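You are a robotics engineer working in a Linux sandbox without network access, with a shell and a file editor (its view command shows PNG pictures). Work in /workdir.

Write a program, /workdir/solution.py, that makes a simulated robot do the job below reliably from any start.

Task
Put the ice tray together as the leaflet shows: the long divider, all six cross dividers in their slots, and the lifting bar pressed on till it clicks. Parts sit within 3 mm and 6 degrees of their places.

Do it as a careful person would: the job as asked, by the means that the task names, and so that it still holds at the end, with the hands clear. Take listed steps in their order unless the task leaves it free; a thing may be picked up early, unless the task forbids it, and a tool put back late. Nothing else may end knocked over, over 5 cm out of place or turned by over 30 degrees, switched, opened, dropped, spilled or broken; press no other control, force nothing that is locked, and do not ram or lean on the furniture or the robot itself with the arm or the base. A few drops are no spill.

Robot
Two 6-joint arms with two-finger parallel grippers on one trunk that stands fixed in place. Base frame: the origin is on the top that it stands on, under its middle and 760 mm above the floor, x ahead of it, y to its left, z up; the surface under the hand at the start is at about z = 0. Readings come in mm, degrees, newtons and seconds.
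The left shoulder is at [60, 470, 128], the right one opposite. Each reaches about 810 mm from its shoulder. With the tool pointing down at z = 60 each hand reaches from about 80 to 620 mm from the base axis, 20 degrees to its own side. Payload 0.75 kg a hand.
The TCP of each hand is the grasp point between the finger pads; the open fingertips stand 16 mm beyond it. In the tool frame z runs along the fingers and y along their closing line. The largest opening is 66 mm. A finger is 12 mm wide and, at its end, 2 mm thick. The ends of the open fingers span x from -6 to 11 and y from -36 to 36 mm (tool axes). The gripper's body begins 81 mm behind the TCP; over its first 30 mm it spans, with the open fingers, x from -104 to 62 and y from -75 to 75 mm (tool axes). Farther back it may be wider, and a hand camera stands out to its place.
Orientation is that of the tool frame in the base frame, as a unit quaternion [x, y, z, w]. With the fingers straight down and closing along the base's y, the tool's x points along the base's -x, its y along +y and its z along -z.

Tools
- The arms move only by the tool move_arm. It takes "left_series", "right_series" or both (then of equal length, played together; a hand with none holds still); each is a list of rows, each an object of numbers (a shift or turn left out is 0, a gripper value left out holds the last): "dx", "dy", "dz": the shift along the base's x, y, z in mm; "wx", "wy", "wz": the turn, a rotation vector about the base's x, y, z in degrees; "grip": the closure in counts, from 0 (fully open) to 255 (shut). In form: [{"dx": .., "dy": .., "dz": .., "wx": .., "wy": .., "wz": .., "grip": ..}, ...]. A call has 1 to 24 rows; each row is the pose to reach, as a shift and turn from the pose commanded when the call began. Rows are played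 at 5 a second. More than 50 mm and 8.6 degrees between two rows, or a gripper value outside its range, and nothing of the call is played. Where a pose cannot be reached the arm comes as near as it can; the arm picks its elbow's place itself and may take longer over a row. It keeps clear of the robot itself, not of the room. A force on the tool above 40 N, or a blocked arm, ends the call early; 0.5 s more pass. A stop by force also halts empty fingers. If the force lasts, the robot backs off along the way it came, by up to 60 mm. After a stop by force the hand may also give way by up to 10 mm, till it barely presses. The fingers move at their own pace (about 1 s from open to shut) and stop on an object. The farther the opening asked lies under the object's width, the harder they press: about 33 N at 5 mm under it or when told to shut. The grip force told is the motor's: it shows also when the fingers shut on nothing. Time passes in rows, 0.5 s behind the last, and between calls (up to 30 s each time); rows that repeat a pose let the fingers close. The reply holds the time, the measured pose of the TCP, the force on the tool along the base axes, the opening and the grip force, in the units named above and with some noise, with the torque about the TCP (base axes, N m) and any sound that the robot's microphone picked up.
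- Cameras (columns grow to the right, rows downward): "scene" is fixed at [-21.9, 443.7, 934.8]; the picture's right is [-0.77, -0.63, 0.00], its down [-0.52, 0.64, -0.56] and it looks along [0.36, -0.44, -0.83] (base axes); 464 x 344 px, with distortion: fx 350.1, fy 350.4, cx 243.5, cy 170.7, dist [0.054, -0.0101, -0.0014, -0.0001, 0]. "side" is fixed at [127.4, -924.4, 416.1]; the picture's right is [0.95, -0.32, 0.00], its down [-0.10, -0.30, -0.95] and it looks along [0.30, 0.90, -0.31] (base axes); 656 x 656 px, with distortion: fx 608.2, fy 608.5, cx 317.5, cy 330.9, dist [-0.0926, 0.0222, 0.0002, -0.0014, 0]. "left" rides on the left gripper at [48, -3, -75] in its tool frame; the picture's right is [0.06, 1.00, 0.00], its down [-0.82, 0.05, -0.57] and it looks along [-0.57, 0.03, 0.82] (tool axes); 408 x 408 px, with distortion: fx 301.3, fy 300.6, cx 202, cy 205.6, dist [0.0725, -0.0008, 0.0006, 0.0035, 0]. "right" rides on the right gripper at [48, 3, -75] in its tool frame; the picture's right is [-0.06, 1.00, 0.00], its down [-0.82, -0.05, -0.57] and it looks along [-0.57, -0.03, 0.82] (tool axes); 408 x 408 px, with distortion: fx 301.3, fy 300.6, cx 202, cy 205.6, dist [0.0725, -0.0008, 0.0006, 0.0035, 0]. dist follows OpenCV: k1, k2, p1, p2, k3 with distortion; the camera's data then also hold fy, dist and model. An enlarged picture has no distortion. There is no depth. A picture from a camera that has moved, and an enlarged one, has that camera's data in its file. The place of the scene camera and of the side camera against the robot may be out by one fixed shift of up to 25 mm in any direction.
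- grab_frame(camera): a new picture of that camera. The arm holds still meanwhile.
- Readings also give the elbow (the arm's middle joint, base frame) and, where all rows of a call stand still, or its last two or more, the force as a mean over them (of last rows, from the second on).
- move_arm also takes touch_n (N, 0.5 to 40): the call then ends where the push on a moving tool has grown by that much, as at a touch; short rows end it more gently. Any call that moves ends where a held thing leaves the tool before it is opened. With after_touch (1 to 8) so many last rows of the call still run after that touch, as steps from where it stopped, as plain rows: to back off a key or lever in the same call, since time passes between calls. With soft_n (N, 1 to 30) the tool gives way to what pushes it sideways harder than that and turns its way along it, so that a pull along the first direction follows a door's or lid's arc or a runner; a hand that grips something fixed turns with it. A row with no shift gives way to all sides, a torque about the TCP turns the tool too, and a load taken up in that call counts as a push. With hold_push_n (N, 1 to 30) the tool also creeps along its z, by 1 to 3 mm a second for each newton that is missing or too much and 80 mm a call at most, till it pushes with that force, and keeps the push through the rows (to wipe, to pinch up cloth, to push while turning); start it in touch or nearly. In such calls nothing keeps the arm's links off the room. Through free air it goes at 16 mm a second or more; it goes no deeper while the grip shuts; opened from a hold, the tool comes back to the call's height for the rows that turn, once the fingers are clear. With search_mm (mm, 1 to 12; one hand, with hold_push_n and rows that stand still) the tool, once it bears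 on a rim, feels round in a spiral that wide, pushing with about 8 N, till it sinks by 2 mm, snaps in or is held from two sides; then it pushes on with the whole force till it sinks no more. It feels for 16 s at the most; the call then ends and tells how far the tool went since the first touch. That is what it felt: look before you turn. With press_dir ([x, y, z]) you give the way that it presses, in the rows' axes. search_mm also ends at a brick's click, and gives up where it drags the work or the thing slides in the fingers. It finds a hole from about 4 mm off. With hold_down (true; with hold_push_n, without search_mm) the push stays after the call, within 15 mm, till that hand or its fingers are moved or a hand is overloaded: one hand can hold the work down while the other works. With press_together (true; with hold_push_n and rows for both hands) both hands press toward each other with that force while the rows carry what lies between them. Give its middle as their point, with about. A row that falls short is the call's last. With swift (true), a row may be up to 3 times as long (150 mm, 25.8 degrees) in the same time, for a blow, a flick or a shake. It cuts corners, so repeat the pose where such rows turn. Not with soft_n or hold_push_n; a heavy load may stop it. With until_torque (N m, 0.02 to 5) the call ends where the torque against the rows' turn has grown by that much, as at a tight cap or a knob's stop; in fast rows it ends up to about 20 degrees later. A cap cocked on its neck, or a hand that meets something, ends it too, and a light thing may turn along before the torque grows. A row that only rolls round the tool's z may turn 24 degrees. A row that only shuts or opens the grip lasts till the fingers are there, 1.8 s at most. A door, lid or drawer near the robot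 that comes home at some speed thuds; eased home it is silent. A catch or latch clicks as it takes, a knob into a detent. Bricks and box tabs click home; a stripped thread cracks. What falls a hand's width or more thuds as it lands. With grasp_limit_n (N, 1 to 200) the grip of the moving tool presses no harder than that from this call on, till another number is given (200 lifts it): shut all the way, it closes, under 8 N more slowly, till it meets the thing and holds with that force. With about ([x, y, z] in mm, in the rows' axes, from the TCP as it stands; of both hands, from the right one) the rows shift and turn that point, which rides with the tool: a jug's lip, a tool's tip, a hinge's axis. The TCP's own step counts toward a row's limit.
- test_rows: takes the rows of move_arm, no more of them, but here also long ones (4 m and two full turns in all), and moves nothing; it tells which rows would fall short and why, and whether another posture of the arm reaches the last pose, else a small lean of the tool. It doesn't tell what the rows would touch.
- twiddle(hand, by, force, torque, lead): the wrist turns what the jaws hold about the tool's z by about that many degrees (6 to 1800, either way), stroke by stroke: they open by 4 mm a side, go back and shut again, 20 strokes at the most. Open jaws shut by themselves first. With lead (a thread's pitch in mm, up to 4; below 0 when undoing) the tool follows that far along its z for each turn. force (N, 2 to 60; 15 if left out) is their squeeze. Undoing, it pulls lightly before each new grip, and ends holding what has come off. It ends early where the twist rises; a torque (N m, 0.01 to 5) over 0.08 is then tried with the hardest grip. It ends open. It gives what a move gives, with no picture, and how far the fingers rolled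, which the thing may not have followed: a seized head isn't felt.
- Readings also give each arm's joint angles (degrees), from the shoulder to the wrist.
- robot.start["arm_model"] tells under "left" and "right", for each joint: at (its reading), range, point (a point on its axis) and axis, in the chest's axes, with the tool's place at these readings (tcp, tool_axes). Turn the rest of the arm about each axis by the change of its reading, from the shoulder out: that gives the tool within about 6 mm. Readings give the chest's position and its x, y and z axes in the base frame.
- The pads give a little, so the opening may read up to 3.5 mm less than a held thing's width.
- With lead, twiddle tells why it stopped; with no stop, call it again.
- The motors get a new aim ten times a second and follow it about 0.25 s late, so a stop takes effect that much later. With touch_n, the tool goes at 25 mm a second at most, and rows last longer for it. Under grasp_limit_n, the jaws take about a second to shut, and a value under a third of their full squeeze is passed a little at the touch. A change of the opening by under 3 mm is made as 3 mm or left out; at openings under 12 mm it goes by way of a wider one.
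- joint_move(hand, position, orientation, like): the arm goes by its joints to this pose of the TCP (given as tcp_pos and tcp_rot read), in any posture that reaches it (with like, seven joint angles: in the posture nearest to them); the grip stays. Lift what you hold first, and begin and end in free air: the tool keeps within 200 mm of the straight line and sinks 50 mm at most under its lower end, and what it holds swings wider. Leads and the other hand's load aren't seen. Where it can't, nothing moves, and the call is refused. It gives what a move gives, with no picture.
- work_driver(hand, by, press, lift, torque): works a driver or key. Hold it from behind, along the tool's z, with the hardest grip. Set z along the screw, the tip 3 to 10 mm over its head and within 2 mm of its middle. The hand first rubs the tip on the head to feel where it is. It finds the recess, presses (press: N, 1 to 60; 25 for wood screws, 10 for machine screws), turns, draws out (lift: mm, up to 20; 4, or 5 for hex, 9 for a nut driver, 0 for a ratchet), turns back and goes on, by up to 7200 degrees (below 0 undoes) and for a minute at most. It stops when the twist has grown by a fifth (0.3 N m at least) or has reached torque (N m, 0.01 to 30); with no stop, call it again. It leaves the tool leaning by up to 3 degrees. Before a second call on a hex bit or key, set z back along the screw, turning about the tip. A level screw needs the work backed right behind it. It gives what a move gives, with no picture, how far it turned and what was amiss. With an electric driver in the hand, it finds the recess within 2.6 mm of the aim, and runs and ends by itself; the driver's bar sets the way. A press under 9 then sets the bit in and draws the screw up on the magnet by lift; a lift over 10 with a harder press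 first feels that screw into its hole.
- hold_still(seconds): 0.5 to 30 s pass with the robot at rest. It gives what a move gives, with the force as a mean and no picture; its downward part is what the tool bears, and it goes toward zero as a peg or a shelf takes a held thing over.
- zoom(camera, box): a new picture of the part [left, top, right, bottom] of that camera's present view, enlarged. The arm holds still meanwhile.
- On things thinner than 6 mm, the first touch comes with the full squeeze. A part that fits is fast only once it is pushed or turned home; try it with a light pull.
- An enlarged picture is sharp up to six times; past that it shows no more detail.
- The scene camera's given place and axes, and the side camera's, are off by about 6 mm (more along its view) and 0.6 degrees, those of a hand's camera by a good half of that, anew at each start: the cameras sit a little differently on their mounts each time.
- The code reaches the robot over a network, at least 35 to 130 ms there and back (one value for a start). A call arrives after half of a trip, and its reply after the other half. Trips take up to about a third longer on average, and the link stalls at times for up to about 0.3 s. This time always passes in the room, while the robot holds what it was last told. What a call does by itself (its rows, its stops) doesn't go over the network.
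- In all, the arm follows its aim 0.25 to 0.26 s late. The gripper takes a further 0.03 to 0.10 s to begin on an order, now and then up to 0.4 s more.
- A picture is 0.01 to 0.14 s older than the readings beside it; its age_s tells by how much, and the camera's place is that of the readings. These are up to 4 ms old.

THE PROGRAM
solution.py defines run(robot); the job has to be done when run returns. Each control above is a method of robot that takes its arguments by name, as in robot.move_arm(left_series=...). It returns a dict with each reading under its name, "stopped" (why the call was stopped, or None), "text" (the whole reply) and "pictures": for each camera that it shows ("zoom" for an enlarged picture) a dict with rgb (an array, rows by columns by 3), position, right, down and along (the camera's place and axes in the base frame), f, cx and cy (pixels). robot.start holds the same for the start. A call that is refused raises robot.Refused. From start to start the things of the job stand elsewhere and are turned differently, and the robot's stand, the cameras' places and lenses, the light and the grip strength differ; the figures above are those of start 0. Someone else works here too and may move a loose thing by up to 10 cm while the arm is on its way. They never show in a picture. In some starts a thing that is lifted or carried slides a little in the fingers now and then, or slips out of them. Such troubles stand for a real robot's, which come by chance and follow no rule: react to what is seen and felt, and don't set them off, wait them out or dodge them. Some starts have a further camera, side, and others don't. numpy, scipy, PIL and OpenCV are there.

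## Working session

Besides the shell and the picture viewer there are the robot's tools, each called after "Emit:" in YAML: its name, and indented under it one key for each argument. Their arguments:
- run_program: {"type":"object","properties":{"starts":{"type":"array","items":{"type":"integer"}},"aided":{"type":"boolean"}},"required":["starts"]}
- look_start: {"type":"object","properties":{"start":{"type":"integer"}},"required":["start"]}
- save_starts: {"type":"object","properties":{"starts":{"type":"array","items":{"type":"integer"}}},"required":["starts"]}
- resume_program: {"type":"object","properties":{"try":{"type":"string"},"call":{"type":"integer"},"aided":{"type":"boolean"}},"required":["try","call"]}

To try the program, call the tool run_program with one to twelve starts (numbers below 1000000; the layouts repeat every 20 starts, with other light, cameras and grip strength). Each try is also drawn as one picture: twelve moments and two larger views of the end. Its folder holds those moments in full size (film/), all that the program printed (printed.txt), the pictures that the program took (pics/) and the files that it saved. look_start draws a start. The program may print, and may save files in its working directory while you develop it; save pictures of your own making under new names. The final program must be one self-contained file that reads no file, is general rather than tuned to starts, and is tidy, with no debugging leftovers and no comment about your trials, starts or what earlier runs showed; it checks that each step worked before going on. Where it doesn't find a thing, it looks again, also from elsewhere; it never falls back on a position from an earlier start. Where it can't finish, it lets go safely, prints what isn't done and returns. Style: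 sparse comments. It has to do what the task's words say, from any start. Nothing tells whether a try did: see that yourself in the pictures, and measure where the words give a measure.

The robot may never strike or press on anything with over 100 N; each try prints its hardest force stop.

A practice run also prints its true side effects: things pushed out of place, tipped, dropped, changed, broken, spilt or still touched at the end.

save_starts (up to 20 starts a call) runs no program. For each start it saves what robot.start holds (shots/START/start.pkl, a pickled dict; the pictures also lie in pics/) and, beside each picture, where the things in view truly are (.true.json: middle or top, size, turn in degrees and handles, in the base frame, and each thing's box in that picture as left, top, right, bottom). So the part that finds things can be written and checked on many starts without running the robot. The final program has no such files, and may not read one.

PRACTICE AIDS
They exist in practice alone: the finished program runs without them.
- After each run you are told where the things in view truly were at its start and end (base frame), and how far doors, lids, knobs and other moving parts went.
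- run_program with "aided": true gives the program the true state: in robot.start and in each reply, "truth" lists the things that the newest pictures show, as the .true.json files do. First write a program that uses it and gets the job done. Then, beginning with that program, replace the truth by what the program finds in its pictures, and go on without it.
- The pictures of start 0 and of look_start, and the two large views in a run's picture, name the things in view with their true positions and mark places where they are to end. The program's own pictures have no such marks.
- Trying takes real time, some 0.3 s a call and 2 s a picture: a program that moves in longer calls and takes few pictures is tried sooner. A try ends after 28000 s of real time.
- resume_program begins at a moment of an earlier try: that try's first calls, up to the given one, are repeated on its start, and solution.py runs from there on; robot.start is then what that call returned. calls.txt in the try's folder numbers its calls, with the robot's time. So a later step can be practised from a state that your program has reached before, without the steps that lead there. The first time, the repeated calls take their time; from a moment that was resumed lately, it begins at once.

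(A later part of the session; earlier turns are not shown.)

```bash
cd /workdir; cat > lay.py <<'E'
import json,pickle,glob,sys
for s in range(20):
    d=pickle.load(open(f'shots/{s}/start.pkl','rb'))
    th={}
    for f in glob.glob(f'shots/{s}/pics/*.true.json'):
        for t in json.load(open(f))['things']:
            th[(t['name'],tuple(t['centre']))]=t
    print('==',s,list(d['pictures']),'L',d['left_tcp_pos'],'R',d['right_tcp_pos'],'chest',d['chest position'], d['arm_model']['left']['point'][0],d['arm_model']['right']['point'][0], 'scene',d['pictures']['scene']['position'],d['pictures']['scene']['rgb'].shape,d['pictures']['left']['rgb'].shape,d['pictures']['left']['f'])
    for k,t in sorted(th.items()):
        if 'size' in t: print('   ',t['name'],t['centre'],t['size'],t['yaw'],t['tilt'],t['foot_top_z'])
E
python3 lay.py
```

```text
== 0 ['scene', 'right', 'left', 'side'] L [352.6, 397.6, 298.7] R [290.0, 1.2, 213.0] chest [0.0, 0.0, 128.0] [60.0, 470.0, -48.0] [60.0, -470.0, -48.0] scene [-21.9 443.7 934.8] (344, 464, 3) (408, 408, 3) 301.3
    crisper box [475.0, 606.0, 86.0] [200.0, 400.0, 170.0] -90.0 0 [0.0, 173.0]
    cross divider [308.0, 215.0, 34.0] [95.0, 3.0, 48.0] 0.0 0 [10.0, 58.0]
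    cross divider [308.0, 253.0, 34.0] [95.0, 3.0, 48.0] 0.0 0 [10.0, 58.0]
    cross divider [308.0, 291.0, 34.0] [95.0, 3.0, 48.0] 0.0 0 [10.0, 58.0]
    cross divider [308.0, 329.0, 34.0] [95.0, 3.0, 48.0] 0.0 0 [10.0, 58.0]
    cross divider [308.0, 367.0, 34.0] [95.0, 3.0, 48.0] 0.0 0 [10.0, 58.0]
    cross divider [308.0, 405.0, 34.0] [95.0, 3.0, 48.0] 0.0 0 [10.0, 58.0]
    divider rack [308.0, 310.0, 11.0] [240.0, 120.0, 22.0] -90.0 0 [0.0, 22.0]
    drying board [304.0, -291.0, 11.0] [260.0, 120.0, 22.0] -92.0 0 [0.0, 22.0]
    ice tray [314.0, 22.0, 18.0] [246.0, 102.0, 36.0] -86.0 0 [0.0, 36.0]
    lifting bar [274.0, -290.0, 34.0] [216.0, 12.0, 36.0] -92.0 0 [16.0, 52.0]
    long divider [334.0, -292.0, 31.0] [239.0, 3.0, 42.0] -92.0 0 [10.0, 52.0]
    nutcracker [527.0, 462.0, 29.0] [90.0, 345.0, 58.0] -90.0 0 [0.0, 59.0]
== 1 ['scene', 'right', 'left', 'side'] L [295.6, 196.4, 297.1] R [351.8, -42.5, 215.3] chest [0.0, 0.1, 128.1] [60.0, 470.0, -48.0] [60.0, -470.0, -48.0] scene [-120.1 -474.2  900.2] (344, 464, 3) (408, 408, 3) 301.3
    cross divider [308.0, 165.0, 34.0] [95.0, 3.0, 48.0] 0.0 0 [10.0, 58.0]
    cross divider [308.0, 203.0, 34.0] [95.0, 3.0, 48.0] 0.0 0 [10.0, 58.0]
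    cross divider [308.0, 241.0, 34.0] [95.0, 3.0, 48.0] 0.0 0 [10.0, 58.0]
    cross divider [308.0, 279.0, 34.0] [95.0, 3.0, 48.0] 0.0 0 [10.0, 58.0]
    cross divider [308.0, 317.0, 34.0] [95.0, 3.0, 48.0] 0.0 0 [10.0, 58.0]
    cross divider [308.0, 355.0, 34.0] [95.0, 3.0, 48.0] 0.0 0 [10.0, 58.0]
    divider rack [308.0, 260.0, 11.0] [240.0, 120.0, 22.0] -90.0 0 [0.0, 22.0]
    drying board [308.0, -310.0, 11.0] [260.0, 120.0, 22.0] -90.0 0 [0.0, 22.0]
    ice tray [270.0, -20.0, 18.0] [246.0, 102.0, 36.0] -97.0 0 [0.0, 36.0]
    ice tray leaflet [632.0, -336.0, 133.0] [420.0, 193.0, 265.0] -96.0 0 [0.0, 265.0]
    lifting bar [232.0, -356.0, 11.0] [216.0, 12.0, 36.0] 90.0 72 [0.0, 23.0]
    long divider [338.0, -310.0, 31.0] [239.0, 3.0, 42.0] -90.0 0 [10.0, 52.0]
== 2 ['scene', 'right', 'left', 'side'] L [379.4, 385.2, 304.3] R [287.7, -38.4, 237.9] chest [0.1, -0.1, 128.2] [60.0, 470.0, -48.0] [60.0, -470.0, -48.0] scene [ 776.3 -567.9  810.9] (344, 464, 3) (408, 408, 3) 301.3
    crisper box [475.0, 556.0, 86.0] [200.0, 400.0, 170.0] -90.0 0 [0.0, 173.0]
    cross divider [308.0, 165.0, 34.0] [95.0, 3.0, 48.0] 0.0 0 [10.0, 58.0]
    cross divider [308.0, 203.0, 34.0] [95.0, 3.0, 48.0] 0.0 0 [10.0, 58.0]
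    cross divider [308.0, 241.0, 34.0] [95.0, 3.0, 48.0] 0.0 0 [10.0, 58.0]
    cross divider [308.0, 279.0, 34.0] [95.0, 3.0, 48.0] 0.0 0 [10.0, 58.0]
    cross divider [308.0, 317.0, 34.0] [95.0, 3.0, 48.0] 0.0 0 [10.0, 58.0]
    cross divider [308.0, 355.0, 34.0] [95.0, 3.0, 48.0] 0.0 0 [10.0, 58.0]
    divider rack [308.0, 260.0, 11.0] [240.0, 120.0, 22.0] -90.0 0 [0.0, 22.0]
    drying board [308.0, -310.0, 11.0] [260.0, 120.0, 22.0] -90.0 0 [0.0, 22.0]
    ice tray [309.0, -7.0, 18.0] [246.0, 102.0, 36.0] -106.0 0 [0.0, 36.0]
    lifting bar [226.0, -276.0, 12.0] [216.0, 12.0, 36.0] -110.0 100 [-4.0, 28.0]
    long divider [338.0, -310.0, 31.0] [239.0, 3.0, 42.0] -90.0 0 [10.0, 52.0]
    nutcracker [527.0, 412.0, 29.0] [90.0, 345.0, 58.0] -90.0 0 [0.0, 59.0]
== 3 ['scene', 'right', 'left', 'side'] L [360.2, 212.5, 217.5] R [351.3, -47.4, 215.1] chest [0.1, -0.0, 128.1] [60.0, 470.0, -48.0] [60.0, -470.0, -48.0] scene [-194.5 -643.  1153.1] (344, 464, 3) (408, 408, 3) 301.3
    crisper box [475.0, 556.0, 86.0] [200.0, 400.0, 170.0] -90.0 0 [0.0, 173.0]
    cross divider [306.0, 335.0, 34.0] [95.0, 3.0, 48.0] 2.0 0 [10.0, 58.0]
    cross divider [307.0, 297.0, 34.0] [95.0, 3.0, 48.0] 2.0 0 [10.0, 58.0]
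    cross divider [309.0, 259.0, 34.0] [95.0, 3.0, 48.0] 2.0 0 [10.0, 58.0]
    cross divider [310.0, 222.0, 34.0] [95.0, 3.0, 48.0] 2.0 0 [10.0, 58.0]
    cross divider [311.0, 184.0, 34.0] [95.0, 3.0, 48.0] 2.0 0 [10.0, 58.0]
    cross divider [312.0, 146.0, 34.0] [95.0, 3.0, 48.0] 2.0 0 [10.0, 58.0]
    divider rack [309.0, 240.0, 11.0] [240.0, 120.0, 22.0] -88.0 0 [0.0, 22.0]
    drying board [303.0, -314.0, 11.0] [260.0, 120.0, 22.0] -88.0 0 [0.0, 22.0]
    ice tray [341.0, -41.0, 18.0] [246.0, 102.0, 36.0] 3.0 0 [0.0, 36.0]
    ice tray leaflet [646.0, -271.0, 133.0] [420.0, 193.0, 265.0] -85.0 0 [0.0, 265.0]
    lifting bar [231.0, -361.0, 12.0] [216.0, 12.0, 36.0] 92.0 70 [0.0, 23.0]
    long divider [333.0, -313.0, 31.0] [239.0, 3.0, 42.0] -88.0 0 [10.0, 52.0]
    nutcracker [527.0, 412.0, 29.0] [90.0, 345.0, 58.0] -90.0 0 [0.0, 59.0]
== 4 ['scene', 'right', 'left', 'side'] L [321.8, 268.3, 300.2] R [353.4, -27.0, 214.3] chest [-0.2, 0.1, 127.9] [60.0, 470.0, -48.0] [60.0, -470.0, -48.0] scene [-232.  -479.   731.7] (344, 464, 3) (408, 408, 3) 301.3
    crisper box [475.0, 556.0, 86.0] [200.0, 400.0, 170.0] -90.0 0 [0.0, 173.0]
    cross divider [308.0, 165.0, 34.0] [95.0, 3.0, 48.0] 0.0 0 [10.0, 58.0]
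    cross divider [308.0, 203.0, 34.0] [95.0, 3.0, 48.0] 0.0 0 [10.0, 58.0]
    cross divider [308.0, 241.0, 34.0] [95.0, 3.0, 48.0] 0.0 0 [10.0, 58.0]
    cross divider [308.0, 279.0, 34.0] [95.0, 3.0, 48.0] 0.0 0 [10.0, 58.0]
    cross divider [308.0, 317.0, 34.0] [95.0, 3.0, 48.0] 0.0 0 [10.0, 58.0]
    cross divider [308.0, 355.0, 34.0] [95.0, 3.0, 48.0] 0.0 0 [10.0, 58.0]
    divider rack [308.0, 260.0, 11.0] [240.0, 120.0, 22.0] -90.0 0 [0.0, 22.0]
    drying board [301.0, -294.0, 11.0] [260.0, 120.0, 22.0] -89.0 0 [0.0, 22.0]
    ice tray [331.0, -7.0, 18.0] [246.0, 102.0, 36.0] -59.0 0 [0.0, 36.0]
    ice tray leaflet [634.0, -233.0, 133.0] [420.0, 193.0, 265.0] -97.0 0 [0.0, 265.0]
    lifting bar [271.0, -295.0, 34.0] [216.0, 12.0, 36.0] -89.0 0 [16.0, 52.0]
    long divider [331.0, -294.0, 31.0] [239.0, 3.0, 42.0] -89.0 0 [10.0, 52.0]
    nutcracker [527.0, 412.0, 29.0] [90.0, 345.0, 58.0] -90.0 0 [0.0, 59.0]
== 5 ['scene', 'right', 'left', 'side'] L [294.6, 197.5, 284.0] R [289.8, -11.5, 214.7] chest [-0.1, 0.2, 128.2] [60.0, 470.0, -48.0] [60.0, -470.0, -48.0] scene [-238.3  477.1  720.7] (344, 464, 3) (408, 408, 3) 301.3
    cross divider [308.0, 165.0, 34.0] [95.0, 3.0, 48.0] 0.0 0 [10.0, 58.0]
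    cross divider [308.0, 203.0, 34.0] [95.0, 3.0, 48.0] 0.0 0 [10.0, 58.0]
    cross divider [308.0, 241.0, 34.0] [95.0, 3.0, 48.0] 0.0 0 [10.0, 58.0]
    cross divider [308.0, 279.0, 34.0] [95.0, 3.0, 48.0] 0.0 0 [10.0, 58.0]
    cross divider [308.0, 317.0, 34.0] [95.0, 3.0, 48.0] 0.0 0 [10.0, 58.0]
    cross divider [308.0, 355.0, 34.0] [95.0, 3.0, 48.0] 0.0 0 [10.0, 58.0]
    divider rack [308.0, 260.0, 11.0] [240.0, 120.0, 22.0] -90.0 0 [0.0, 22.0]
    drying board [308.0, -310.0, 11.0] [260.0, 120.0, 22.0] -90.0 0 [0.0, 22.0]
    ice tray [339.0, -9.0, 18.0] [246.0, 102.0, 36.0] -135.0 0 [0.0, 36.0]
    lifting bar [278.0, -310.0, 34.0] [216.0, 12.0, 36.0] -90.0 0 [16.0, 52.0]
    long divider [338.0, -310.0, 31.0] [239.0, 3.0, 42.0] -90.0 0 [10.0, 52.0]
    nutcracker [527.0, 412.0, 29.0] [90.0, 345.0, 58.0] -90.0 0 [0.0, 59.0]
== 6 ['scene', 'right', 'left', 'side'] L [301.0, 377.9, 244.4] R [395.7, -469.8, 205.1] chest [-0.0, 0.1, 127.8] [60.0, 470.0, -48.0] [60.0, -470.0, -48.0] scene [1025.2  133.8  741.6] (344, 464, 3) (408, 408, 3) 301.3
    crisper box [475.0, 606.0, 86.0] [200.0, 400.0, 170.0] -90.0 0 [0.0, 173.0]
    cross divider [308.0, 215.0, 34.0] [95.0, 3.0, 48.0] 0.0 0 [10.0, 58.0]
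    cross divider [308.0, 253.0, 34.0] [95.0, 3.0, 48.0] 0.0 0 [10.0, 58.0]
    cross divider [308.0, 291.0, 34.0] [95.0, 3.0, 48.0] 0.0 0 [10.0, 58.0]
    cross divider [308.0, 329.0, 34.0] [95.0, 3.0, 48.0] 0.0 0 [10.0, 58.0]
    cross divider [308.0, 367.0, 34.0] [95.0, 3.0, 48.0] 0.0 0 [10.0, 58.0]
    cross divider [308.0, 405.0, 34.0] [95.0, 3.0, 48.0] 0.0 0 [10.0, 58.0]
    divider rack [308.0, 310.0, 11.0] [240.0, 120.0, 22.0] -90.0 0 [0.0, 22.0]
    drying board [308.0, -260.0, 11.0] [260.0, 120.0, 22.0] -90.0 0 [0.0, 22.0]
    ice tray [342.0, 77.0, 18.0] [246.0, 102.0, 36.0] 161.0 0 [0.0, 36.0]
    ice tray leaflet [656.0, -203.0, 133.0] [420.0, 193.0, 265.0] -87.0 0 [0.0, 265.0]
    lifting bar [278.0, -260.0, 34.0] [216.0, 12.0, 36.0] -90.0 0 [16.0, 52.0]
    long divider [338.0, -260.0, 31.0] [239.0, 3.0, 42.0] -90.0 0 [10.0, 52.0]
    nutcracker [527.0, 462.0, 29.0] [90.0, 345.0, 58.0] -90.0 0 [0.0, 59.0]
== 7 ['scene', 'right', 'left', 'side'] L [362.2, 208.8, 217.3] R [349.4, -59.6, 214.3] chest [0.0, -0.2, 128.0] [60.0, 470.0, -48.0] [60.0, -470.0, -48.0] scene [-183.3 -707.7 1182.8] (344, 464, 3) (408, 408, 3) 301.3
    crisper box [475.0, 556.0, 86.0] [200.0, 400.0, 170.0] -90.0 0 [0.0, 173.0]
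    cross divider [283.0, 320.0, 34.0] [95.0, 3.0, 48.0] 4.0 0 [10.0, 58.0]
    cross divider [286.0, 282.0, 34.0] [95.0, 3.0, 48.0] 4.0 0 [10.0, 58.0]
    cross divider [289.0, 244.0, 34.0] [95.0, 3.0, 48.0] 4.0 0 [10.0, 58.0]
    cross divider [292.0, 206.0, 34.0] [95.0, 3.0, 48.0] 4.0 0 [10.0, 58.0]
    cross divider [295.0, 169.0, 34.0] [95.0, 3.0, 48.0] 4.0 0 [10.0, 58.0]
    cross divider [298.0, 131.0, 34.0] [95.0, 3.0, 48.0] 4.0 0 [10.0, 58.0]
    divider rack [290.0, 225.0, 11.0] [240.0, 120.0, 22.0] -86.0 0 [0.0, 22.0]
    drying board [300.0, -294.0, 11.0] [260.0, 120.0, 22.0] -90.0 0 [0.0, 22.0]
    ice tray [341.0, -30.0, 18.0] [246.0, 102.0, 36.0] -37.0 0 [0.0, 36.0]
    ice tray leaflet [634.0, -319.0, 133.0] [420.0, 193.0, 265.0] -82.0 0 [0.0, 265.0]
    lifting bar [270.0, -294.0, 34.0] [216.0, 12.0, 36.0] -90.0 0 [16.0, 52.0]
    long divider [330.0, -294.0, 31.0] [239.0, 3.0, 42.0] -90.0 0 [10.0, 52.0]
    nutcracker [527.0, 412.0, 29.0] [90.0, 345.0, 58.0] -90.0 0 [0.0, 59.0]
== 8 ['scene', 'right', 'left', 'side'] L [325.0, 263.7, 299.2] R [339.8, -100.0, 215.9] chest [0.2, -0.1, 127.9] [60.0, 470.0, -48.0] [60.0, -470.0, -48.0] scene [149.3 570.5 840.7] (344, 464, 3) (408, 408, 3) 301.3
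    crisper box [475.0, 556.0, 86.0] [200.0, 400.0, 170.0] -90.0 0 [0.0, 173.0]
    cross divider [302.0, 345.0, 34.0] [95.0, 3.0, 48.0] 2.0 0 [10.0, 58.0]
    cross divider [303.0, 307.0, 34.0] [95.0, 3.0, 48.0] 2.0 0 [10.0, 58.0]
    cross divider [305.0, 269.0, 34.0] [95.0, 3.0, 48.0] 2.0 0 [10.0, 58.0]
    cross divider [307.0, 231.0, 34.0] [95.0, 3.0, 48.0] 2.0 0 [10.0, 58.0]
    cross divider [308.0, 193.0, 34.0] [95.0, 3.0, 48.0] 2.0 0 [10.0, 58.0]
    cross divider [310.0, 155.0, 34.0] [95.0, 3.0, 48.0] 2.0 0 [10.0, 58.0]
    divider rack [306.0, 250.0, 11.0] [240.0, 120.0, 22.0] -88.0 0 [0.0, 22.0]
    drying board [300.0, -322.0, 11.0] [260.0, 120.0, 22.0] -93.0 0 [0.0, 22.0]
    ice tray [338.0, -49.0, 18.0] [246.0, 102.0, 36.0] 149.0 0 [0.0, 36.0]
    ice tray leaflet [639.0, -283.0, 133.0] [420.0, 193.0, 265.0] -96.0 0 [0.0, 265.0]
    lifting bar [270.0, -320.0, 34.0] [216.0, 12.0, 36.0] -93.0 0 [16.0, 52.0]
    long divider [330.0, -324.0, 31.0] [239.0, 3.0, 42.0] -93.0 0 [10.0, 52.0]
    nutcracker [527.0, 412.0, 29.0] [90.0, 345.0, 58.0] -90.0 0 [0.0, 59.0]
== 9 ['scene', 'right', 'left', 'side'] L [373.2, 348.9, 238.8] R [352.8, -36.1, 213.2] chest [-0.0, -0.2, 128.0] [60.0, 470.0, -48.0] [60.0, -470.0, -48.0] scene [-378.7 -759.6 1026.7] (344, 464, 3) (408, 408, 3) 301.3
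    crisper box [493.0, 572.0, 86.0] [200.0, 400.0, 170.0] -90.0 0 [0.0, 173.0]
    cross divider [258.0, 345.0, 34.0] [95.0, 3.0, 48.0] 1.0 0 [10.0, 58.0]
    cross divider [259.0, 269.0, 34.0] [95.0, 3.0, 48.0] 1.0 0 [10.0, 58.0]
    cross divider [259.0, 307.0, 34.0] [95.0, 3.0, 48.0] 1.0 0 [10.0, 58.0]
    cross divider [260.0, 193.0, 34.0] [95.0, 3.0, 48.0] 1.0 0 [10.0, 58.0]
    cross divider [260.0, 231.0, 34.0] [95.0, 3.0, 48.0] 1.0 0 [10.0, 58.0]
    cross divider [261.0, 155.0, 34.0] [95.0, 3.0, 48.0] 1.0 0 [10.0, 58.0]
    divider rack [259.0, 250.0, 11.0] [240.0, 120.0, 22.0] -89.0 0 [0.0, 22.0]
    drying board [246.0, -313.0, 11.0] [260.0, 120.0, 22.0] -86.0 0 [0.0, 22.0]
    ice tray [258.0, -20.0, 18.0] [246.0, 102.0, 36.0] -90.0 0 [0.0, 36.0]
    ice tray leaflet [599.0, -308.0, 133.0] [420.0, 193.0, 265.0] -86.0 0 [0.0, 265.0]
    lifting bar [316.0, -328.0, 13.0] [216.0, 12.0, 36.0] 94.0 113 [0.0, 25.0]
    long divider [276.0, -311.0, 31.0] [239.0, 3.0, 42.0] -86.0 0 [10.0, 52.0]
    nutcracker [477.0, 412.0, 29.0] [90.0, 345.0, 58.0] -90.0 0 [0.0, 59.0]
== 10 ['scene', 'right', 'left', 'side'] L [377.9, 273.8, 245.1] R [336.1, -112.3, 215.6] chest [0.0, 0.1, 128.1] [60.0, 470.0, -48.0] [60.0, -470.0, -48.0] scene [-185.2  542.   678.5] (344, 464, 3) (408, 408, 3) 301.3
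    crisper box [475.0, 556.0, 86.0] [200.0, 400.0, 170.0] -90.0 0 [0.0, 173.0]
    cross divider [296.0, 336.0, 34.0] [95.0, 3.0, 48.0] 1.0 0 [10.0, 58.0]
    cross divider [297.0, 260.0, 34.0] [95.0, 3.0, 48.0] 1.0 0 [10.0, 58.0]
    cross divider [297.0, 298.0, 34.0] [95.0, 3.0, 48.0] 1.0 0 [10.0, 58.0]
    cross divider [298.0, 222.0, 34.0] [95.0, 3.0, 48.0] 1.0 0 [10.0, 58.0]
    cross divider [299.0, 146.0, 34.0] [95.0, 3.0, 48.0] 1.0 0 [10.0, 58.0]
    cross divider [299.0, 184.0, 34.0] [95.0, 3.0, 48.0] 1.0 0 [10.0, 58.0]
    divider rack [298.0, 241.0, 11.0] [240.0, 120.0, 22.0] -89.0 0 [0.0, 22.0]
    drying board [303.0, -359.0, 11.0] [260.0, 120.0, 22.0] -90.0 0 [0.0, 22.0]
    ice tray [350.0, -46.0, 18.0] [246.0, 102.0, 36.0] -25.0 0 [0.0, 36.0]
    ice tray leaflet [619.0, -335.0, 133.0] [420.0, 193.0, 265.0] -95.0 0 [0.0, 265.0]
    lifting bar [306.0, -348.0, 22.0] [216.0, 12.0, 36.0] -89.0 69 [10.0, 34.0]
    long divider [333.0, -359.0, 31.0] [239.0, 3.0, 42.0] -90.0 0 [10.0, 52.0]
    nutcracker [527.0, 412.0, 29.0] [90.0, 345.0, 58.0] -90.0 0 [0.0, 59.0]
== 11 ['scene', 'right', 'left', 'side'] L [279.5, 218.0, 291.8] R [289.3, -21.4, 215.0] chest [0.0, -0.0, 128.0] [60.0, 470.0, -48.0] [60.0, -470.0, -48.0] scene [-336.  -714.1 1108.9] (344, 464, 3) (408, 408, 3) 301.3
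    cross divider [293.0, 350.0, 34.0] [95.0, 3.0, 48.0] 2.0 0 [10.0, 58.0]
    cross divider [295.0, 312.0, 34.0] [95.0, 3.0, 48.0] 2.0 0 [10.0, 58.0]
    cross divider [296.0, 275.0, 34.0] [95.0, 3.0, 48.0] 2.0 0 [10.0, 58.0]
    cross divider [297.0, 237.0, 34.0] [95.0, 3.0, 48.0] 2.0 0 [10.0, 58.0]
    cross divider [298.0, 199.0, 34.0] [95.0, 3.0, 48.0] 2.0 0 [10.0, 58.0]
    cross divider [299.0, 161.0, 34.0] [95.0, 3.0, 48.0] 2.0 0 [10.0, 58.0]
    divider rack [296.0, 256.0, 11.0] [240.0, 120.0, 22.0] -88.0 0 [0.0, 22.0]
    drying board [298.0, -332.0, 11.0] [260.0, 120.0, 22.0] -90.0 0 [0.0, 22.0]
    ice tray [327.0, 18.0, 18.0] [246.0, 102.0, 36.0] -23.0 0 [0.0, 36.0]
    lifting bar [282.0, -388.0, 28.0] [216.0, 12.0, 36.0] -95.0 0 [10.0, 46.0]
    long divider [328.0, -332.0, 31.0] [239.0, 3.0, 42.0] -90.0 0 [10.0, 52.0]
== 12 ['scene', 'right', 'left', 'side'] L [339.9, 244.1, 272.2] R [288.6, -26.5, 215.6] chest [-0.1, 0.0, 128.0] [60.0, 470.0, -48.0] [60.0, -470.0, -48.0] scene [-415.3 -762.   976.6] (344, 464, 3) (408, 408, 3) 301.3
    crisper box [475.0, 556.0, 86.0] [200.0, 400.0, 170.0] -90.0 0 [0.0, 173.0]
    cross divider [295.0, 356.0, 34.0] [95.0, 3.0, 48.0] 2.0 0 [10.0, 58.0]
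    cross divider [296.0, 318.0, 34.0] [95.0, 3.0, 48.0] 2.0 0 [10.0, 58.0]
    cross divider [297.0, 280.0, 34.0] [95.0, 3.0, 48.0] 2.0 0 [10.0, 58.0]
    cross divider [298.0, 242.0, 34.0] [95.0, 3.0, 48.0] 2.0 0 [10.0, 58.0]
    cross divider [299.0, 204.0, 34.0] [95.0, 3.0, 48.0] 2.0 0 [10.0, 58.0]
    cross divider [300.0, 166.0, 34.0] [95.0, 3.0, 48.0] 2.0 0 [10.0, 58.0]
    divider rack [298.0, 261.0, 11.0] [240.0, 120.0, 22.0] -88.0 0 [0.0, 22.0]
    drying board [308.0, -310.0, 11.0] [260.0, 120.0, 22.0] -90.0 0 [0.0, 22.0]
    ice tray [320.0, -33.0, 18.0] [246.0, 102.0, 36.0] 71.0 0 [0.0, 36.0]
    ice tray leaflet [623.0, -285.0, 133.0] [420.0, 193.0, 265.0] -94.0 0 [0.0, 265.0]
    lifting bar [250.0, -381.0, 16.0] [216.0, 12.0, 36.0] -87.0 90 [10.0, 22.0]
    long divider [338.0, -310.0, 31.0] [239.0, 3.0, 42.0] -90.0 0 [10.0, 52.0]
    nutcracker [527.0, 412.0, 29.0] [90.0, 345.0, 58.0] -90.0 0 [0.0, 59.0]
== 13 ['scene', 'right', 'left', 'side'] L [290.7, 202.6, 311.8] R [342.8, -87.7, 215.4] chest [-0.1, 0.1, 128.0] [60.0, 470.0, -48.0] [60.0, -470.0, -48.0] scene [809.5 386.8 816. ] (344, 464, 3) (408, 408, 3) 301.3
    cross divider [308.0, 345.0, 34.0] [95.0, 3.0, 48.0] 2.0 0 [10.0, 58.0]
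    cross divider [309.0, 307.0, 34.0] [95.0, 3.0, 48.0] 2.0 0 [10.0, 58.0]
    cross divider [310.0, 269.0, 34.0] [95.0, 3.0, 48.0] 2.0 0 [10.0, 58.0]
    cross divider [311.0, 231.0, 34.0] [95.0, 3.0, 48.0] 2.0 0 [10.0, 58.0]
    cross divider [312.0, 193.0, 34.0] [95.0, 3.0, 48.0] 2.0 0 [10.0, 58.0]
    cross divider [313.0, 155.0, 34.0] [95.0, 3.0, 48.0] 2.0 0 [10.0, 58.0]
    divider rack [310.0, 250.0, 11.0] [240.0, 120.0, 22.0] -88.0 0 [0.0, 22.0]
    drying board [308.0, -310.0, 11.0] [260.0, 120.0, 22.0] -90.0 0 [0.0, 22.0]
    ice tray [333.0, -20.0, 18.0] [246.0, 102.0, 36.0] -11.0 0 [0.0, 36.0]
    ice tray leaflet [628.0, -355.0, 133.0] [420.0, 193.0, 265.0] -84.0 0 [0.0, 265.0]
    lifting bar [377.0, -364.0, 13.0] [216.0, 12.0, 36.0] 90.0 113 [0.0, 25.0]
    long divider [338.0, -310.0, 31.0] [239.0, 3.0, 42.0] -90.0 0 [10.0, 52.0]
== 14 ['scene', 'right', 'left', 'side'] L [353.3, 223.9, 217.0] R [289.2, -25.2, 239.2] chest [-0.1, -0.2, 128.1] [60.0, 470.0, -48.0] [60.0, -470.0, -48.0] scene [-240.4  388.5  786.2] (344, 464, 3) (408, 408, 3) 301.3
    crisper box [475.0, 556.0, 86.0] [200.0, 400.0, 170.0] -90.0 0 [0.0, 173.0]
    cross divider [298.0, 339.0, 34.0] [95.0, 3.0, 48.0] 2.0 0 [10.0, 58.0]
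    cross divider [300.0, 301.0, 34.0] [95.0, 3.0, 48.0] 2.0 0 [10.0, 58.0]
    cross divider [302.0, 263.0, 34.0] [95.0, 3.0, 48.0] 2.0 0 [10.0, 58.0]
    cross divider [303.0, 225.0, 34.0] [95.0, 3.0, 48.0] 2.0 0 [10.0, 58.0]
    cross divider [305.0, 187.0, 34.0] [95.0, 3.0, 48.0] 2.0 0 [10.0, 58.0]
    cross divider [306.0, 149.0, 34.0] [95.0, 3.0, 48.0] 2.0 0 [10.0, 58.0]
    divider rack [302.0, 244.0, 11.0] [240.0, 120.0, 22.0] -88.0 0 [0.0, 22.0]
    drying board [308.0, -310.0, 11.0] [260.0, 120.0, 22.0] -90.0 0 [0.0, 22.0]
    ice tray [334.0, 9.0, 18.0] [246.0, 102.0, 36.0] 157.0 0 [0.0, 36.0]
    lifting bar [263.0, -359.0, 28.0] [216.0, 12.0, 36.0] 102.0 0 [10.0, 46.0]
    long divider [338.0, -310.0, 31.0] [239.0, 3.0, 42.0] -90.0 0 [10.0, 52.0]
    nutcracker [527.0, 412.0, 29.0] [90.0, 345.0, 58.0] -90.0 0 [0.0, 59.0]
== 15 ['scene', 'right', 'left', 'side'] L [351.7, 227.2, 240.7] R [343.4, -86.1, 215.6] chest [0.2, 0.1, 128.0] [60.0, 470.0, -48.0] [60.0, -470.0, -48.0] scene [-563.8  481.7  942.1] (344, 464, 3) (408, 408, 3) 301.3
    crisper box [475.0, 556.0, 86.0] [200.0, 400.0, 170.0] -90.0 0 [0.0, 173.0]
    cross divider [306.0, 339.0, 34.0] [95.0, 3.0, 48.0] 3.0 0 [10.0, 58.0]
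    cross divider [309.0, 302.0, 34.0] [95.0, 3.0, 48.0] 3.0 0 [10.0, 58.0]
    cross divider [311.0, 264.0, 34.0] [95.0, 3.0, 48.0] 3.0 0 [10.0, 58.0]
    cross divider [313.0, 226.0, 34.0] [95.0, 3.0, 48.0] 3.0 0 [10.0, 58.0]
    cross divider [315.0, 188.0, 34.0] [95.0, 3.0, 48.0] 3.0 0 [10.0, 58.0]
    cross divider [317.0, 150.0, 34.0] [95.0, 3.0, 48.0] 3.0 0 [10.0, 58.0]
    divider rack [312.0, 245.0, 11.0] [240.0, 120.0, 22.0] -87.0 0 [0.0, 22.0]
    drying board [305.0, -314.0, 11.0] [260.0, 120.0, 22.0] -91.0 0 [0.0, 22.0]
    ice tray [333.0, -2.0, 18.0] [246.0, 102.0, 36.0] -25.0 0 [0.0, 36.0]
    ice tray leaflet [621.0, -333.0, 133.0] [420.0, 193.0, 265.0] -79.0 0 [0.0, 265.0]
    lifting bar [275.0, -314.0, 34.0] [216.0, 12.0, 36.0] -91.0 0 [16.0, 52.0]
    long divider [335.0, -315.0, 31.0] [239.0, 3.0, 42.0] -91.0 0 [10.0, 52.0]
    nutcracker [527.0, 412.0, 29.0] [90.0, 345.0, 58.0] -90.0 0 [0.0, 59.0]
== 16 ['scene', 'right', 'left', 'side'] L [298.5, 190.5, 298.3] R [282.6, -64.6, 256.5] chest [-0.1, -0.1, 128.0] [60.0, 470.0, -48.0] [60.0, -470.0, -48.0] scene [-155.4 -570.2  805.2] (344, 464, 3) (408, 408, 3) 301.3
    cross divider [309.0, 352.0, 34.0] [95.0, 3.0, 48.0] 2.0 0 [10.0, 58.0]
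    cross divider [311.0, 314.0, 34.0] [95.0, 3.0, 48.0] 2.0 0 [10.0, 58.0]
    cross divider [312.0, 276.0, 34.0] [95.0, 3.0, 48.0] 2.0 0 [10.0, 58.0]
    cross divider [314.0, 238.0, 34.0] [95.0, 3.0, 48.0] 2.0 0 [10.0, 58.0]
    cross divider [315.0, 200.0, 34.0] [95.0, 3.0, 48.0] 2.0 0 [10.0, 58.0]
    cross divider [317.0, 162.0, 34.0] [95.0, 3.0, 48.0] 2.0 0 [10.0, 58.0]
    divider rack [313.0, 257.0, 11.0] [240.0, 120.0, 22.0] -88.0 0 [0.0, 22.0]
    drying board [299.0, -286.0, 11.0] [260.0, 120.0, 22.0] -94.0 0 [0.0, 22.0]
    ice tray [337.0, -15.0, 18.0] [246.0, 102.0, 36.0] 173.0 0 [0.0, 36.0]
    lifting bar [300.0, -300.0, 16.0] [216.0, 12.0, 36.0] -94.0 90 [10.0, 22.0]
    long divider [329.0, -288.0, 31.0] [239.0, 3.0, 42.0] -94.0 0 [10.0, 52.0]
== 17 ['scene', 'right', 'left', 'side'] L [291.1, 202.7, 311.7] R [289.3, -16.0, 215.1] chest [-0.1, 0.0, 127.9] [60.0, 470.0, -48.0] [60.0, -470.0, -48.0] scene [ -96.8 -489.8  846.2] (344, 464, 3) (408, 408, 3) 301.3
    cross divider [308.0, 165.0, 34.0] [95.0, 3.0, 48.0] 0.0 0 [10.0, 58.0]
    cross divider [308.0, 203.0, 34.0] [95.0, 3.0, 48.0] 0.0 0 [10.0, 58.0]
    cross divider [308.0, 241.0, 34.0] [95.0, 3.0, 48.0] 0.0 0 [10.0, 58.0]
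    cross divider [308.0, 279.0, 34.0] [95.0, 3.0, 48.0] 0.0 0 [10.0, 58.0]
    cross divider [308.0, 317.0, 34.0] [95.0, 3.0, 48.0] 0.0 0 [10.0, 58.0]
    cross divider [308.0, 355.0, 34.0] [95.0, 3.0, 48.0] 0.0 0 [10.0, 58.0]
    divider rack [308.0, 260.0, 11.0] [240.0, 120.0, 22.0] -90.0 0 [0.0, 22.0]
    drying board [299.0, -311.0, 11.0] [260.0, 120.0, 22.0] -88.0 0 [0.0, 22.0]
    ice tray [341.0, -11.0, 18.0] [246.0, 102.0, 36.0] 87.0 0 [0.0, 36.0]
    ice tray leaflet [624.0, -281.0, 133.0] [420.0, 193.0, 265.0] -98.0 0 [0.0, 265.0]
    lifting bar [269.0, -312.0, 34.0] [216.0, 12.0, 36.0] -88.0 0 [16.0, 52.0]
    long divider [329.0, -310.0, 31.0] [239.0, 3.0, 42.0] -88.0 0 [10.0, 52.0]
== 18 ['scene', 'right', 'left', 'side'] L [365.1, 316.3, 258.6] R [287.1, -39.2, 248.7] chest [0.0, -0.1, 127.9] [60.0, 470.0, -48.0] [60.0, -470.0, -48.0] scene [ 225.  -829.   614.1] (344, 464, 3) (408, 408, 3) 301.3
    crisper box [475.0, 556.0, 86.0] [200.0, 400.0, 170.0] -90.0 0 [0.0, 173.0]
    cross divider [308.0, 165.0, 34.0] [95.0, 3.0, 48.0] 0.0 0 [10.0, 58.0]
    cross divider [308.0, 203.0, 34.0] [95.0, 3.0, 48.0] 0.0 0 [10.0, 58.0]
    cross divider [308.0, 241.0, 34.0] [95.0, 3.0, 48.0] 0.0 0 [10.0, 58.0]
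    cross divider [308.0, 279.0, 34.0] [95.0, 3.0, 48.0] 0.0 0 [10.0, 58.0]
    cross divider [308.0, 317.0, 34.0] [95.0, 3.0, 48.0] 0.0 0 [10.0, 58.0]
    cross divider [308.0, 355.0, 34.0] [95.0, 3.0, 48.0] 0.0 0 [10.0, 58.0]
    divider rack [308.0, 260.0, 11.0] [240.0, 120.0, 22.0] -90.0 0 [0.0, 22.0]
    drying board [301.0, -293.0, 11.0] [260.0, 120.0, 22.0] -90.0 0 [0.0, 22.0]
    ice tray [316.0, 0.0, 18.0] [246.0, 102.0, 36.0] -90.0 0 [0.0, 36.0]
    lifting bar [225.0, -285.0, 12.0] [216.0, 12.0, 36.0] -95.0 105 [-1.0, 25.0]
    long divider [331.0, -293.0, 31.0] [239.0, 3.0, 42.0] -90.0 0 [10.0, 52.0]
    nutcracker [527.0, 412.0, 29.0] [90.0, 345.0, 58.0] -90.0 0 [0.0, 59.0]
== 19 ['scene', 'right', 'left', 'side'] L [336.6, 248.9, 244.9] R [351.8, -44.3, 214.8] chest [-0.0, -0.0, 128.1] [60.0, 470.0, -48.0] [60.0, -470.0, -48.0] scene [-168.7  417.8  837.3] (344, 464, 3) (408, 408, 3) 301.3
    crisper box [493.0, 573.0, 86.0] [200.0, 400.0, 170.0] -90.0 0 [0.0, 173.0]
    cross divider [236.0, 325.0, 34.0] [95.0, 3.0, 48.0] 7.0 0 [10.0, 58.0]
    cross divider [241.0, 287.0, 34.0] [95.0, 3.0, 48.0] 7.0 0 [10.0, 58.0]
    cross divider [245.0, 249.0, 34.0] [95.0, 3.0, 48.0] 7.0 0 [10.0, 58.0]
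    cross divider [250.0, 212.0, 34.0] [95.0, 3.0, 48.0] 7.0 0 [10.0, 58.0]
    cross divider [254.0, 174.0, 34.0] [95.0, 3.0, 48.0] 7.0 0 [10.0, 58.0]
    cross divider [259.0, 136.0, 34.0] [95.0, 3.0, 48.0] 7.0 0 [10.0, 58.0]
    divider rack [247.0, 231.0, 11.0] [240.0, 120.0, 22.0] -83.0 0 [0.0, 22.0]
    drying board [258.0, -310.0, 11.0] [260.0, 120.0, 22.0] -90.0 0 [0.0, 22.0]
    ice tray [291.0, -47.0, 18.0] [246.0, 102.0, 36.0] 17.0 0 [0.0, 36.0]
    ice tray leaflet [583.0, -310.0, 133.0] [420.0, 193.0, 265.0] -82.0 0 [0.0, 265.0]
    lifting bar [188.0, -371.0, 12.0] [216.0, 12.0, 36.0] -90.0 113 [0.0, 25.0]
    long divider [288.0, -310.0, 31.0] [239.0, 3.0, 42.0] -90.0 0 [10.0, 52.0]
    nutcracker [477.0, 412.0, 29.0] [90.0, 345.0, 58.0] -90.0 0 [0.0, 59.0]
```

```bash
cd /workdir; python3 -c "
from PIL import Image
import numpy as np
for k in range(2):
    W=Image.new('RGB',(464*4,344*3))
    for i in range(10):
        im=Image.open(f'shots/{k*10+i}/pics/000_scene.png').convert('RGB'); print(im.size)
        W.paste(im.resize((464,344)),((i%4)*464,(i//4)*344))
    W.save(f'/tmp/sc{k}.png')
"
```

```text
(464, 344)
(464, 344)
(464, 344)
(464, 344)
(464, 344)
(464, 344)
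(464, 344)
(464, 344)
(464, 344)
(464, 344)
(464, 344)
(464, 344)
(464, 344)
(464, 344)
(464, 344)
(464, 344)
(464, 344)
(464, 344)
(464, 344)
(464, 344)
```

View /tmp/sc0.png

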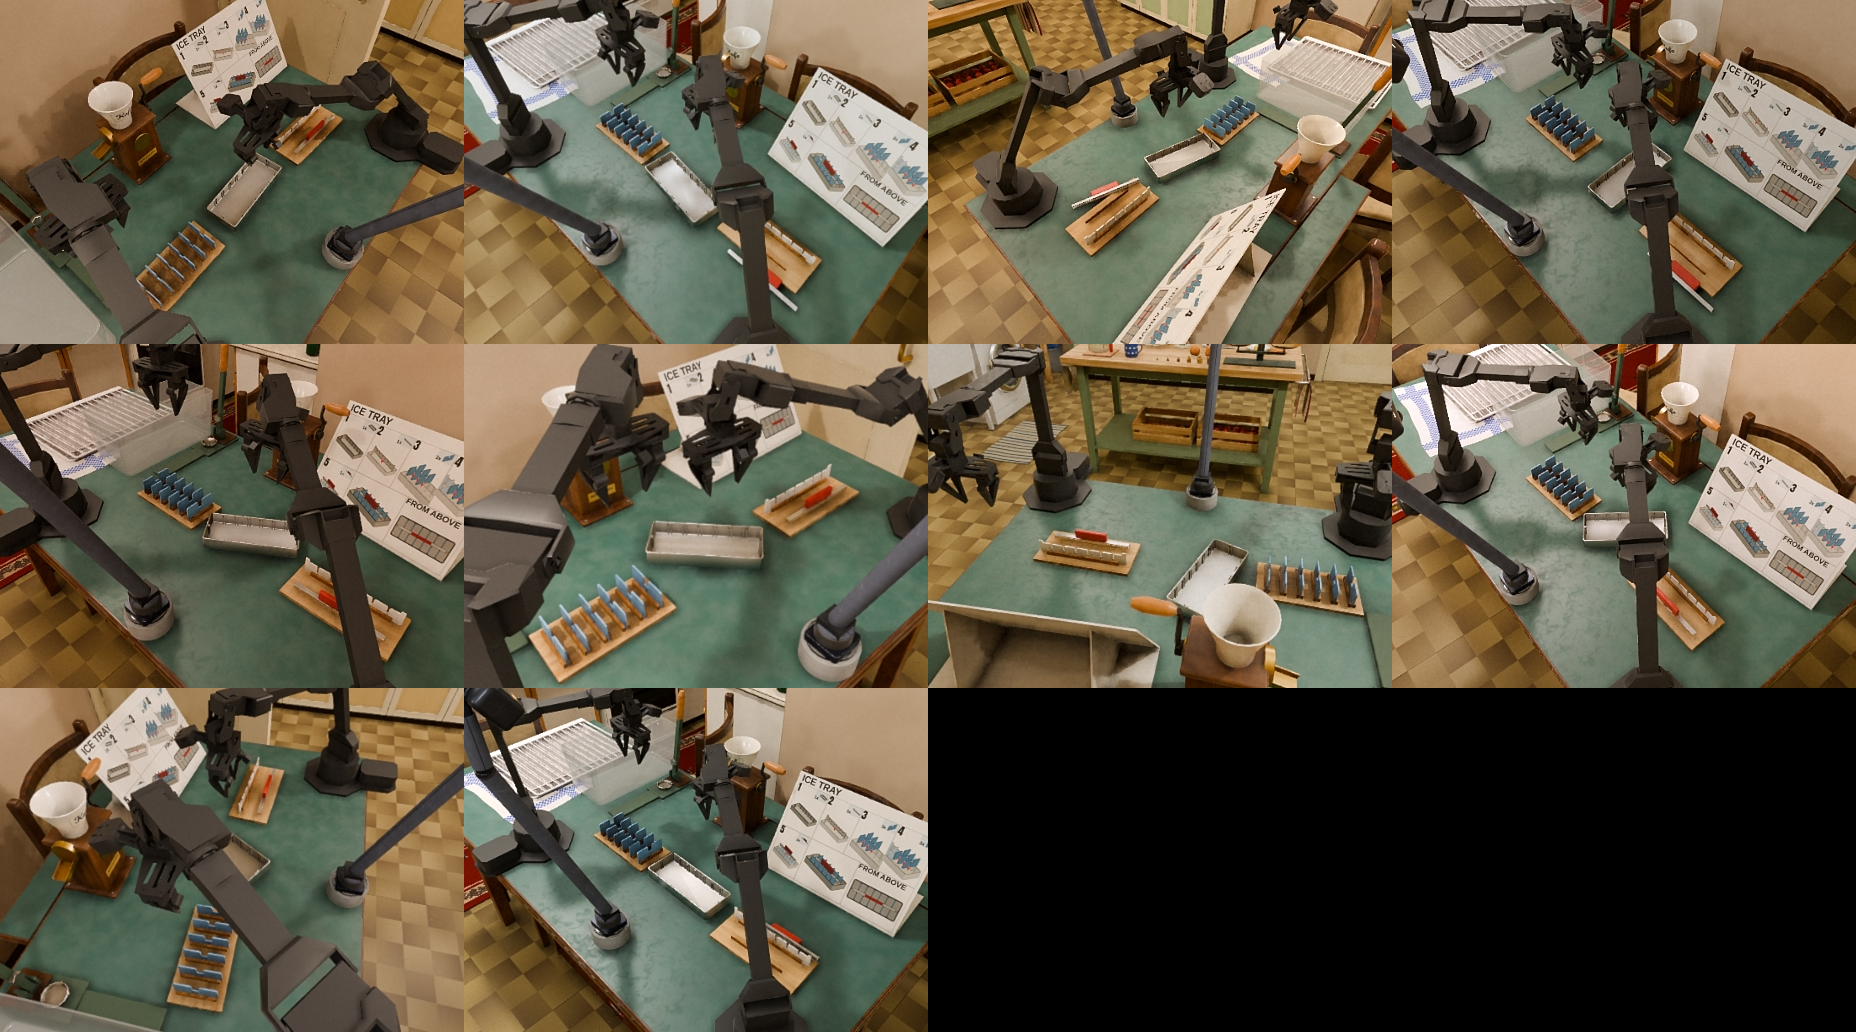

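View /tmp/sc1.png

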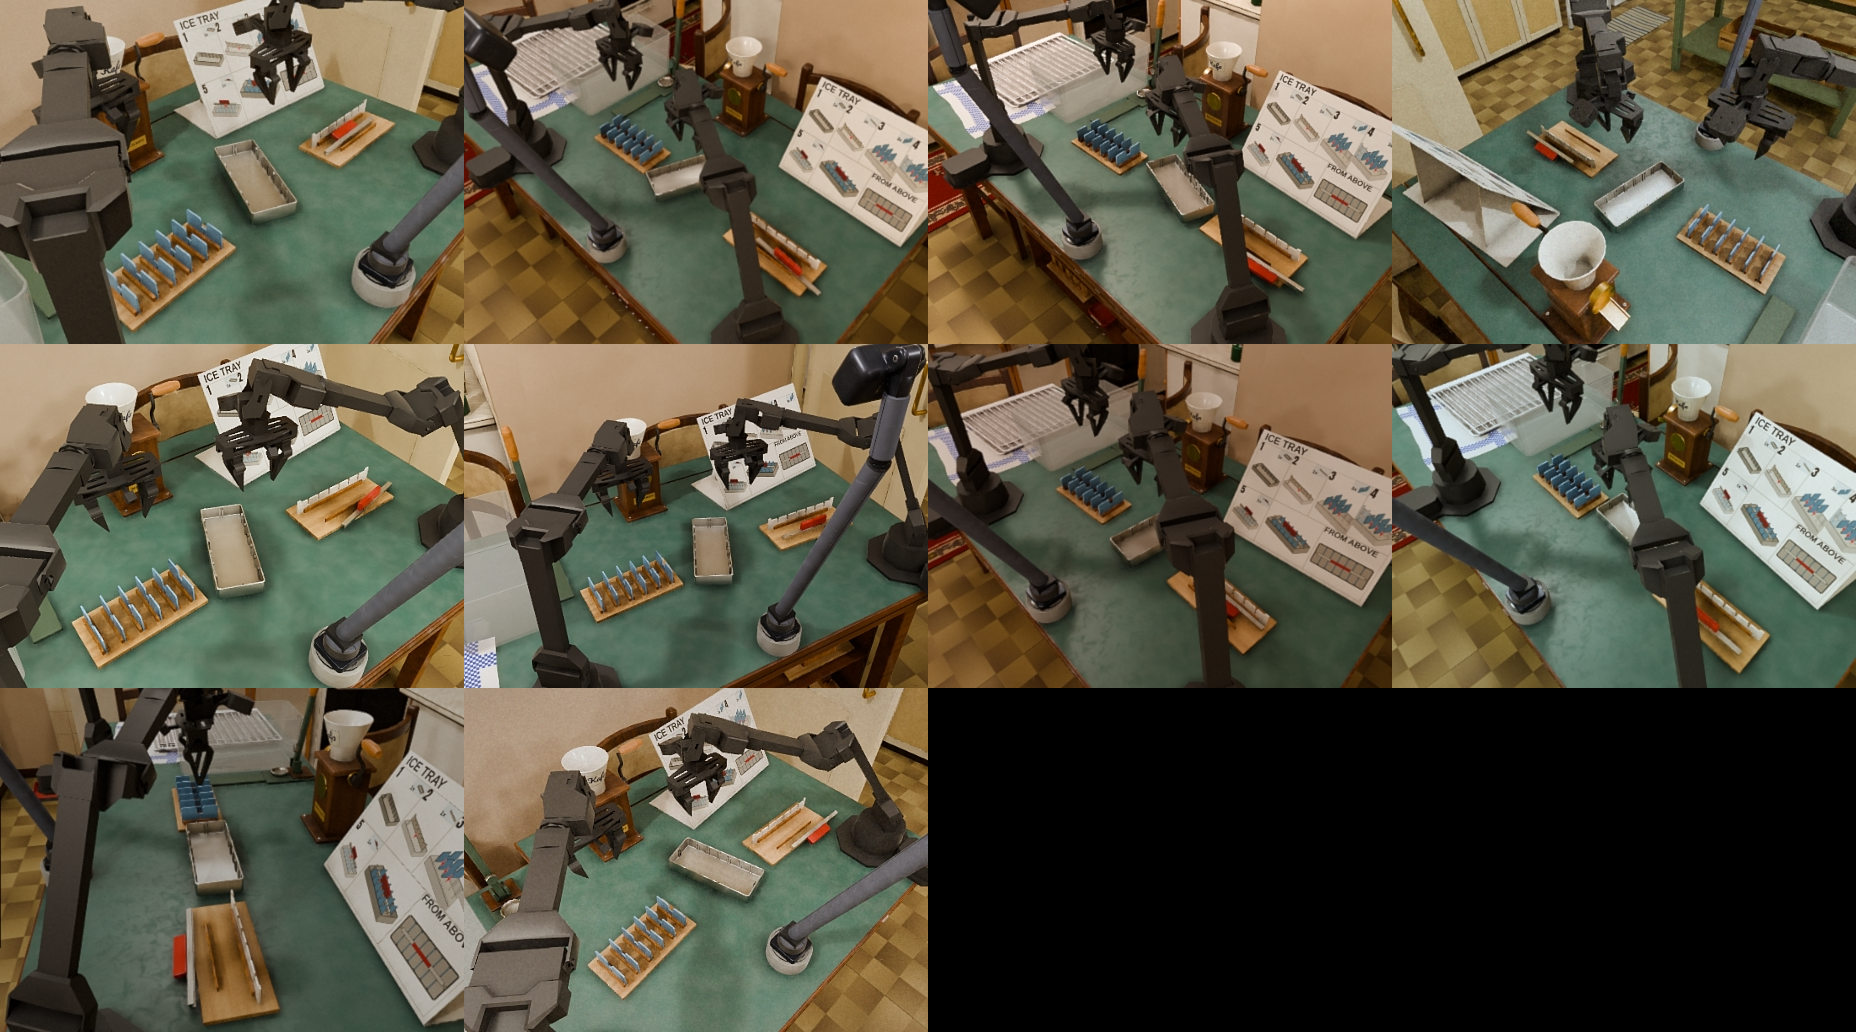

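```bash
cd /workdir; cat > solution.py <<'E'
import numpy as np
def run(robot):
    print(robot.start.keys())
    r=robot.zoom(camera='side',box=[400,220,656,476]); print(r['text']); print({k:v for k,v in r['pictures']['zoom'].items() if k!='rgb'}, r['pictures']['zoom']['rgb'].shape)
    r=robot.zoom(camera='side',box=[410,300,530,420])
    r=robot.zoom(camera='side',box=[450,240,570,360])
    r=robot.zoom(camera='side',box=[536,270,656,390])
    r=robot.zoom(camera='side',box=[500,380,640,520])
    r=robot.zoom(camera='side',box=[230,390,380,540])
    r=robot.zoom(camera='side',box=[190,310,310,430])
    r=robot.zoom(camera='side',box=[160,260,270,370])
    r=robot.zoom(camera='right',box=[40,0,240,200]);print({k:v for k,v in r['pictures']['zoom'].items() if k!='rgb'}, r['pictures']['zoom']['rgb'].shape)
    r=robot.move_arm(right_series=[{'dx':-20*i} for i in range(1,4)]); print(r['text']); print(list(r['pictures']))
    r=robot.grab_frame(camera='right'); print(r['text'])
    print(r.get('truth'))
E
```

```text
(no output)
```

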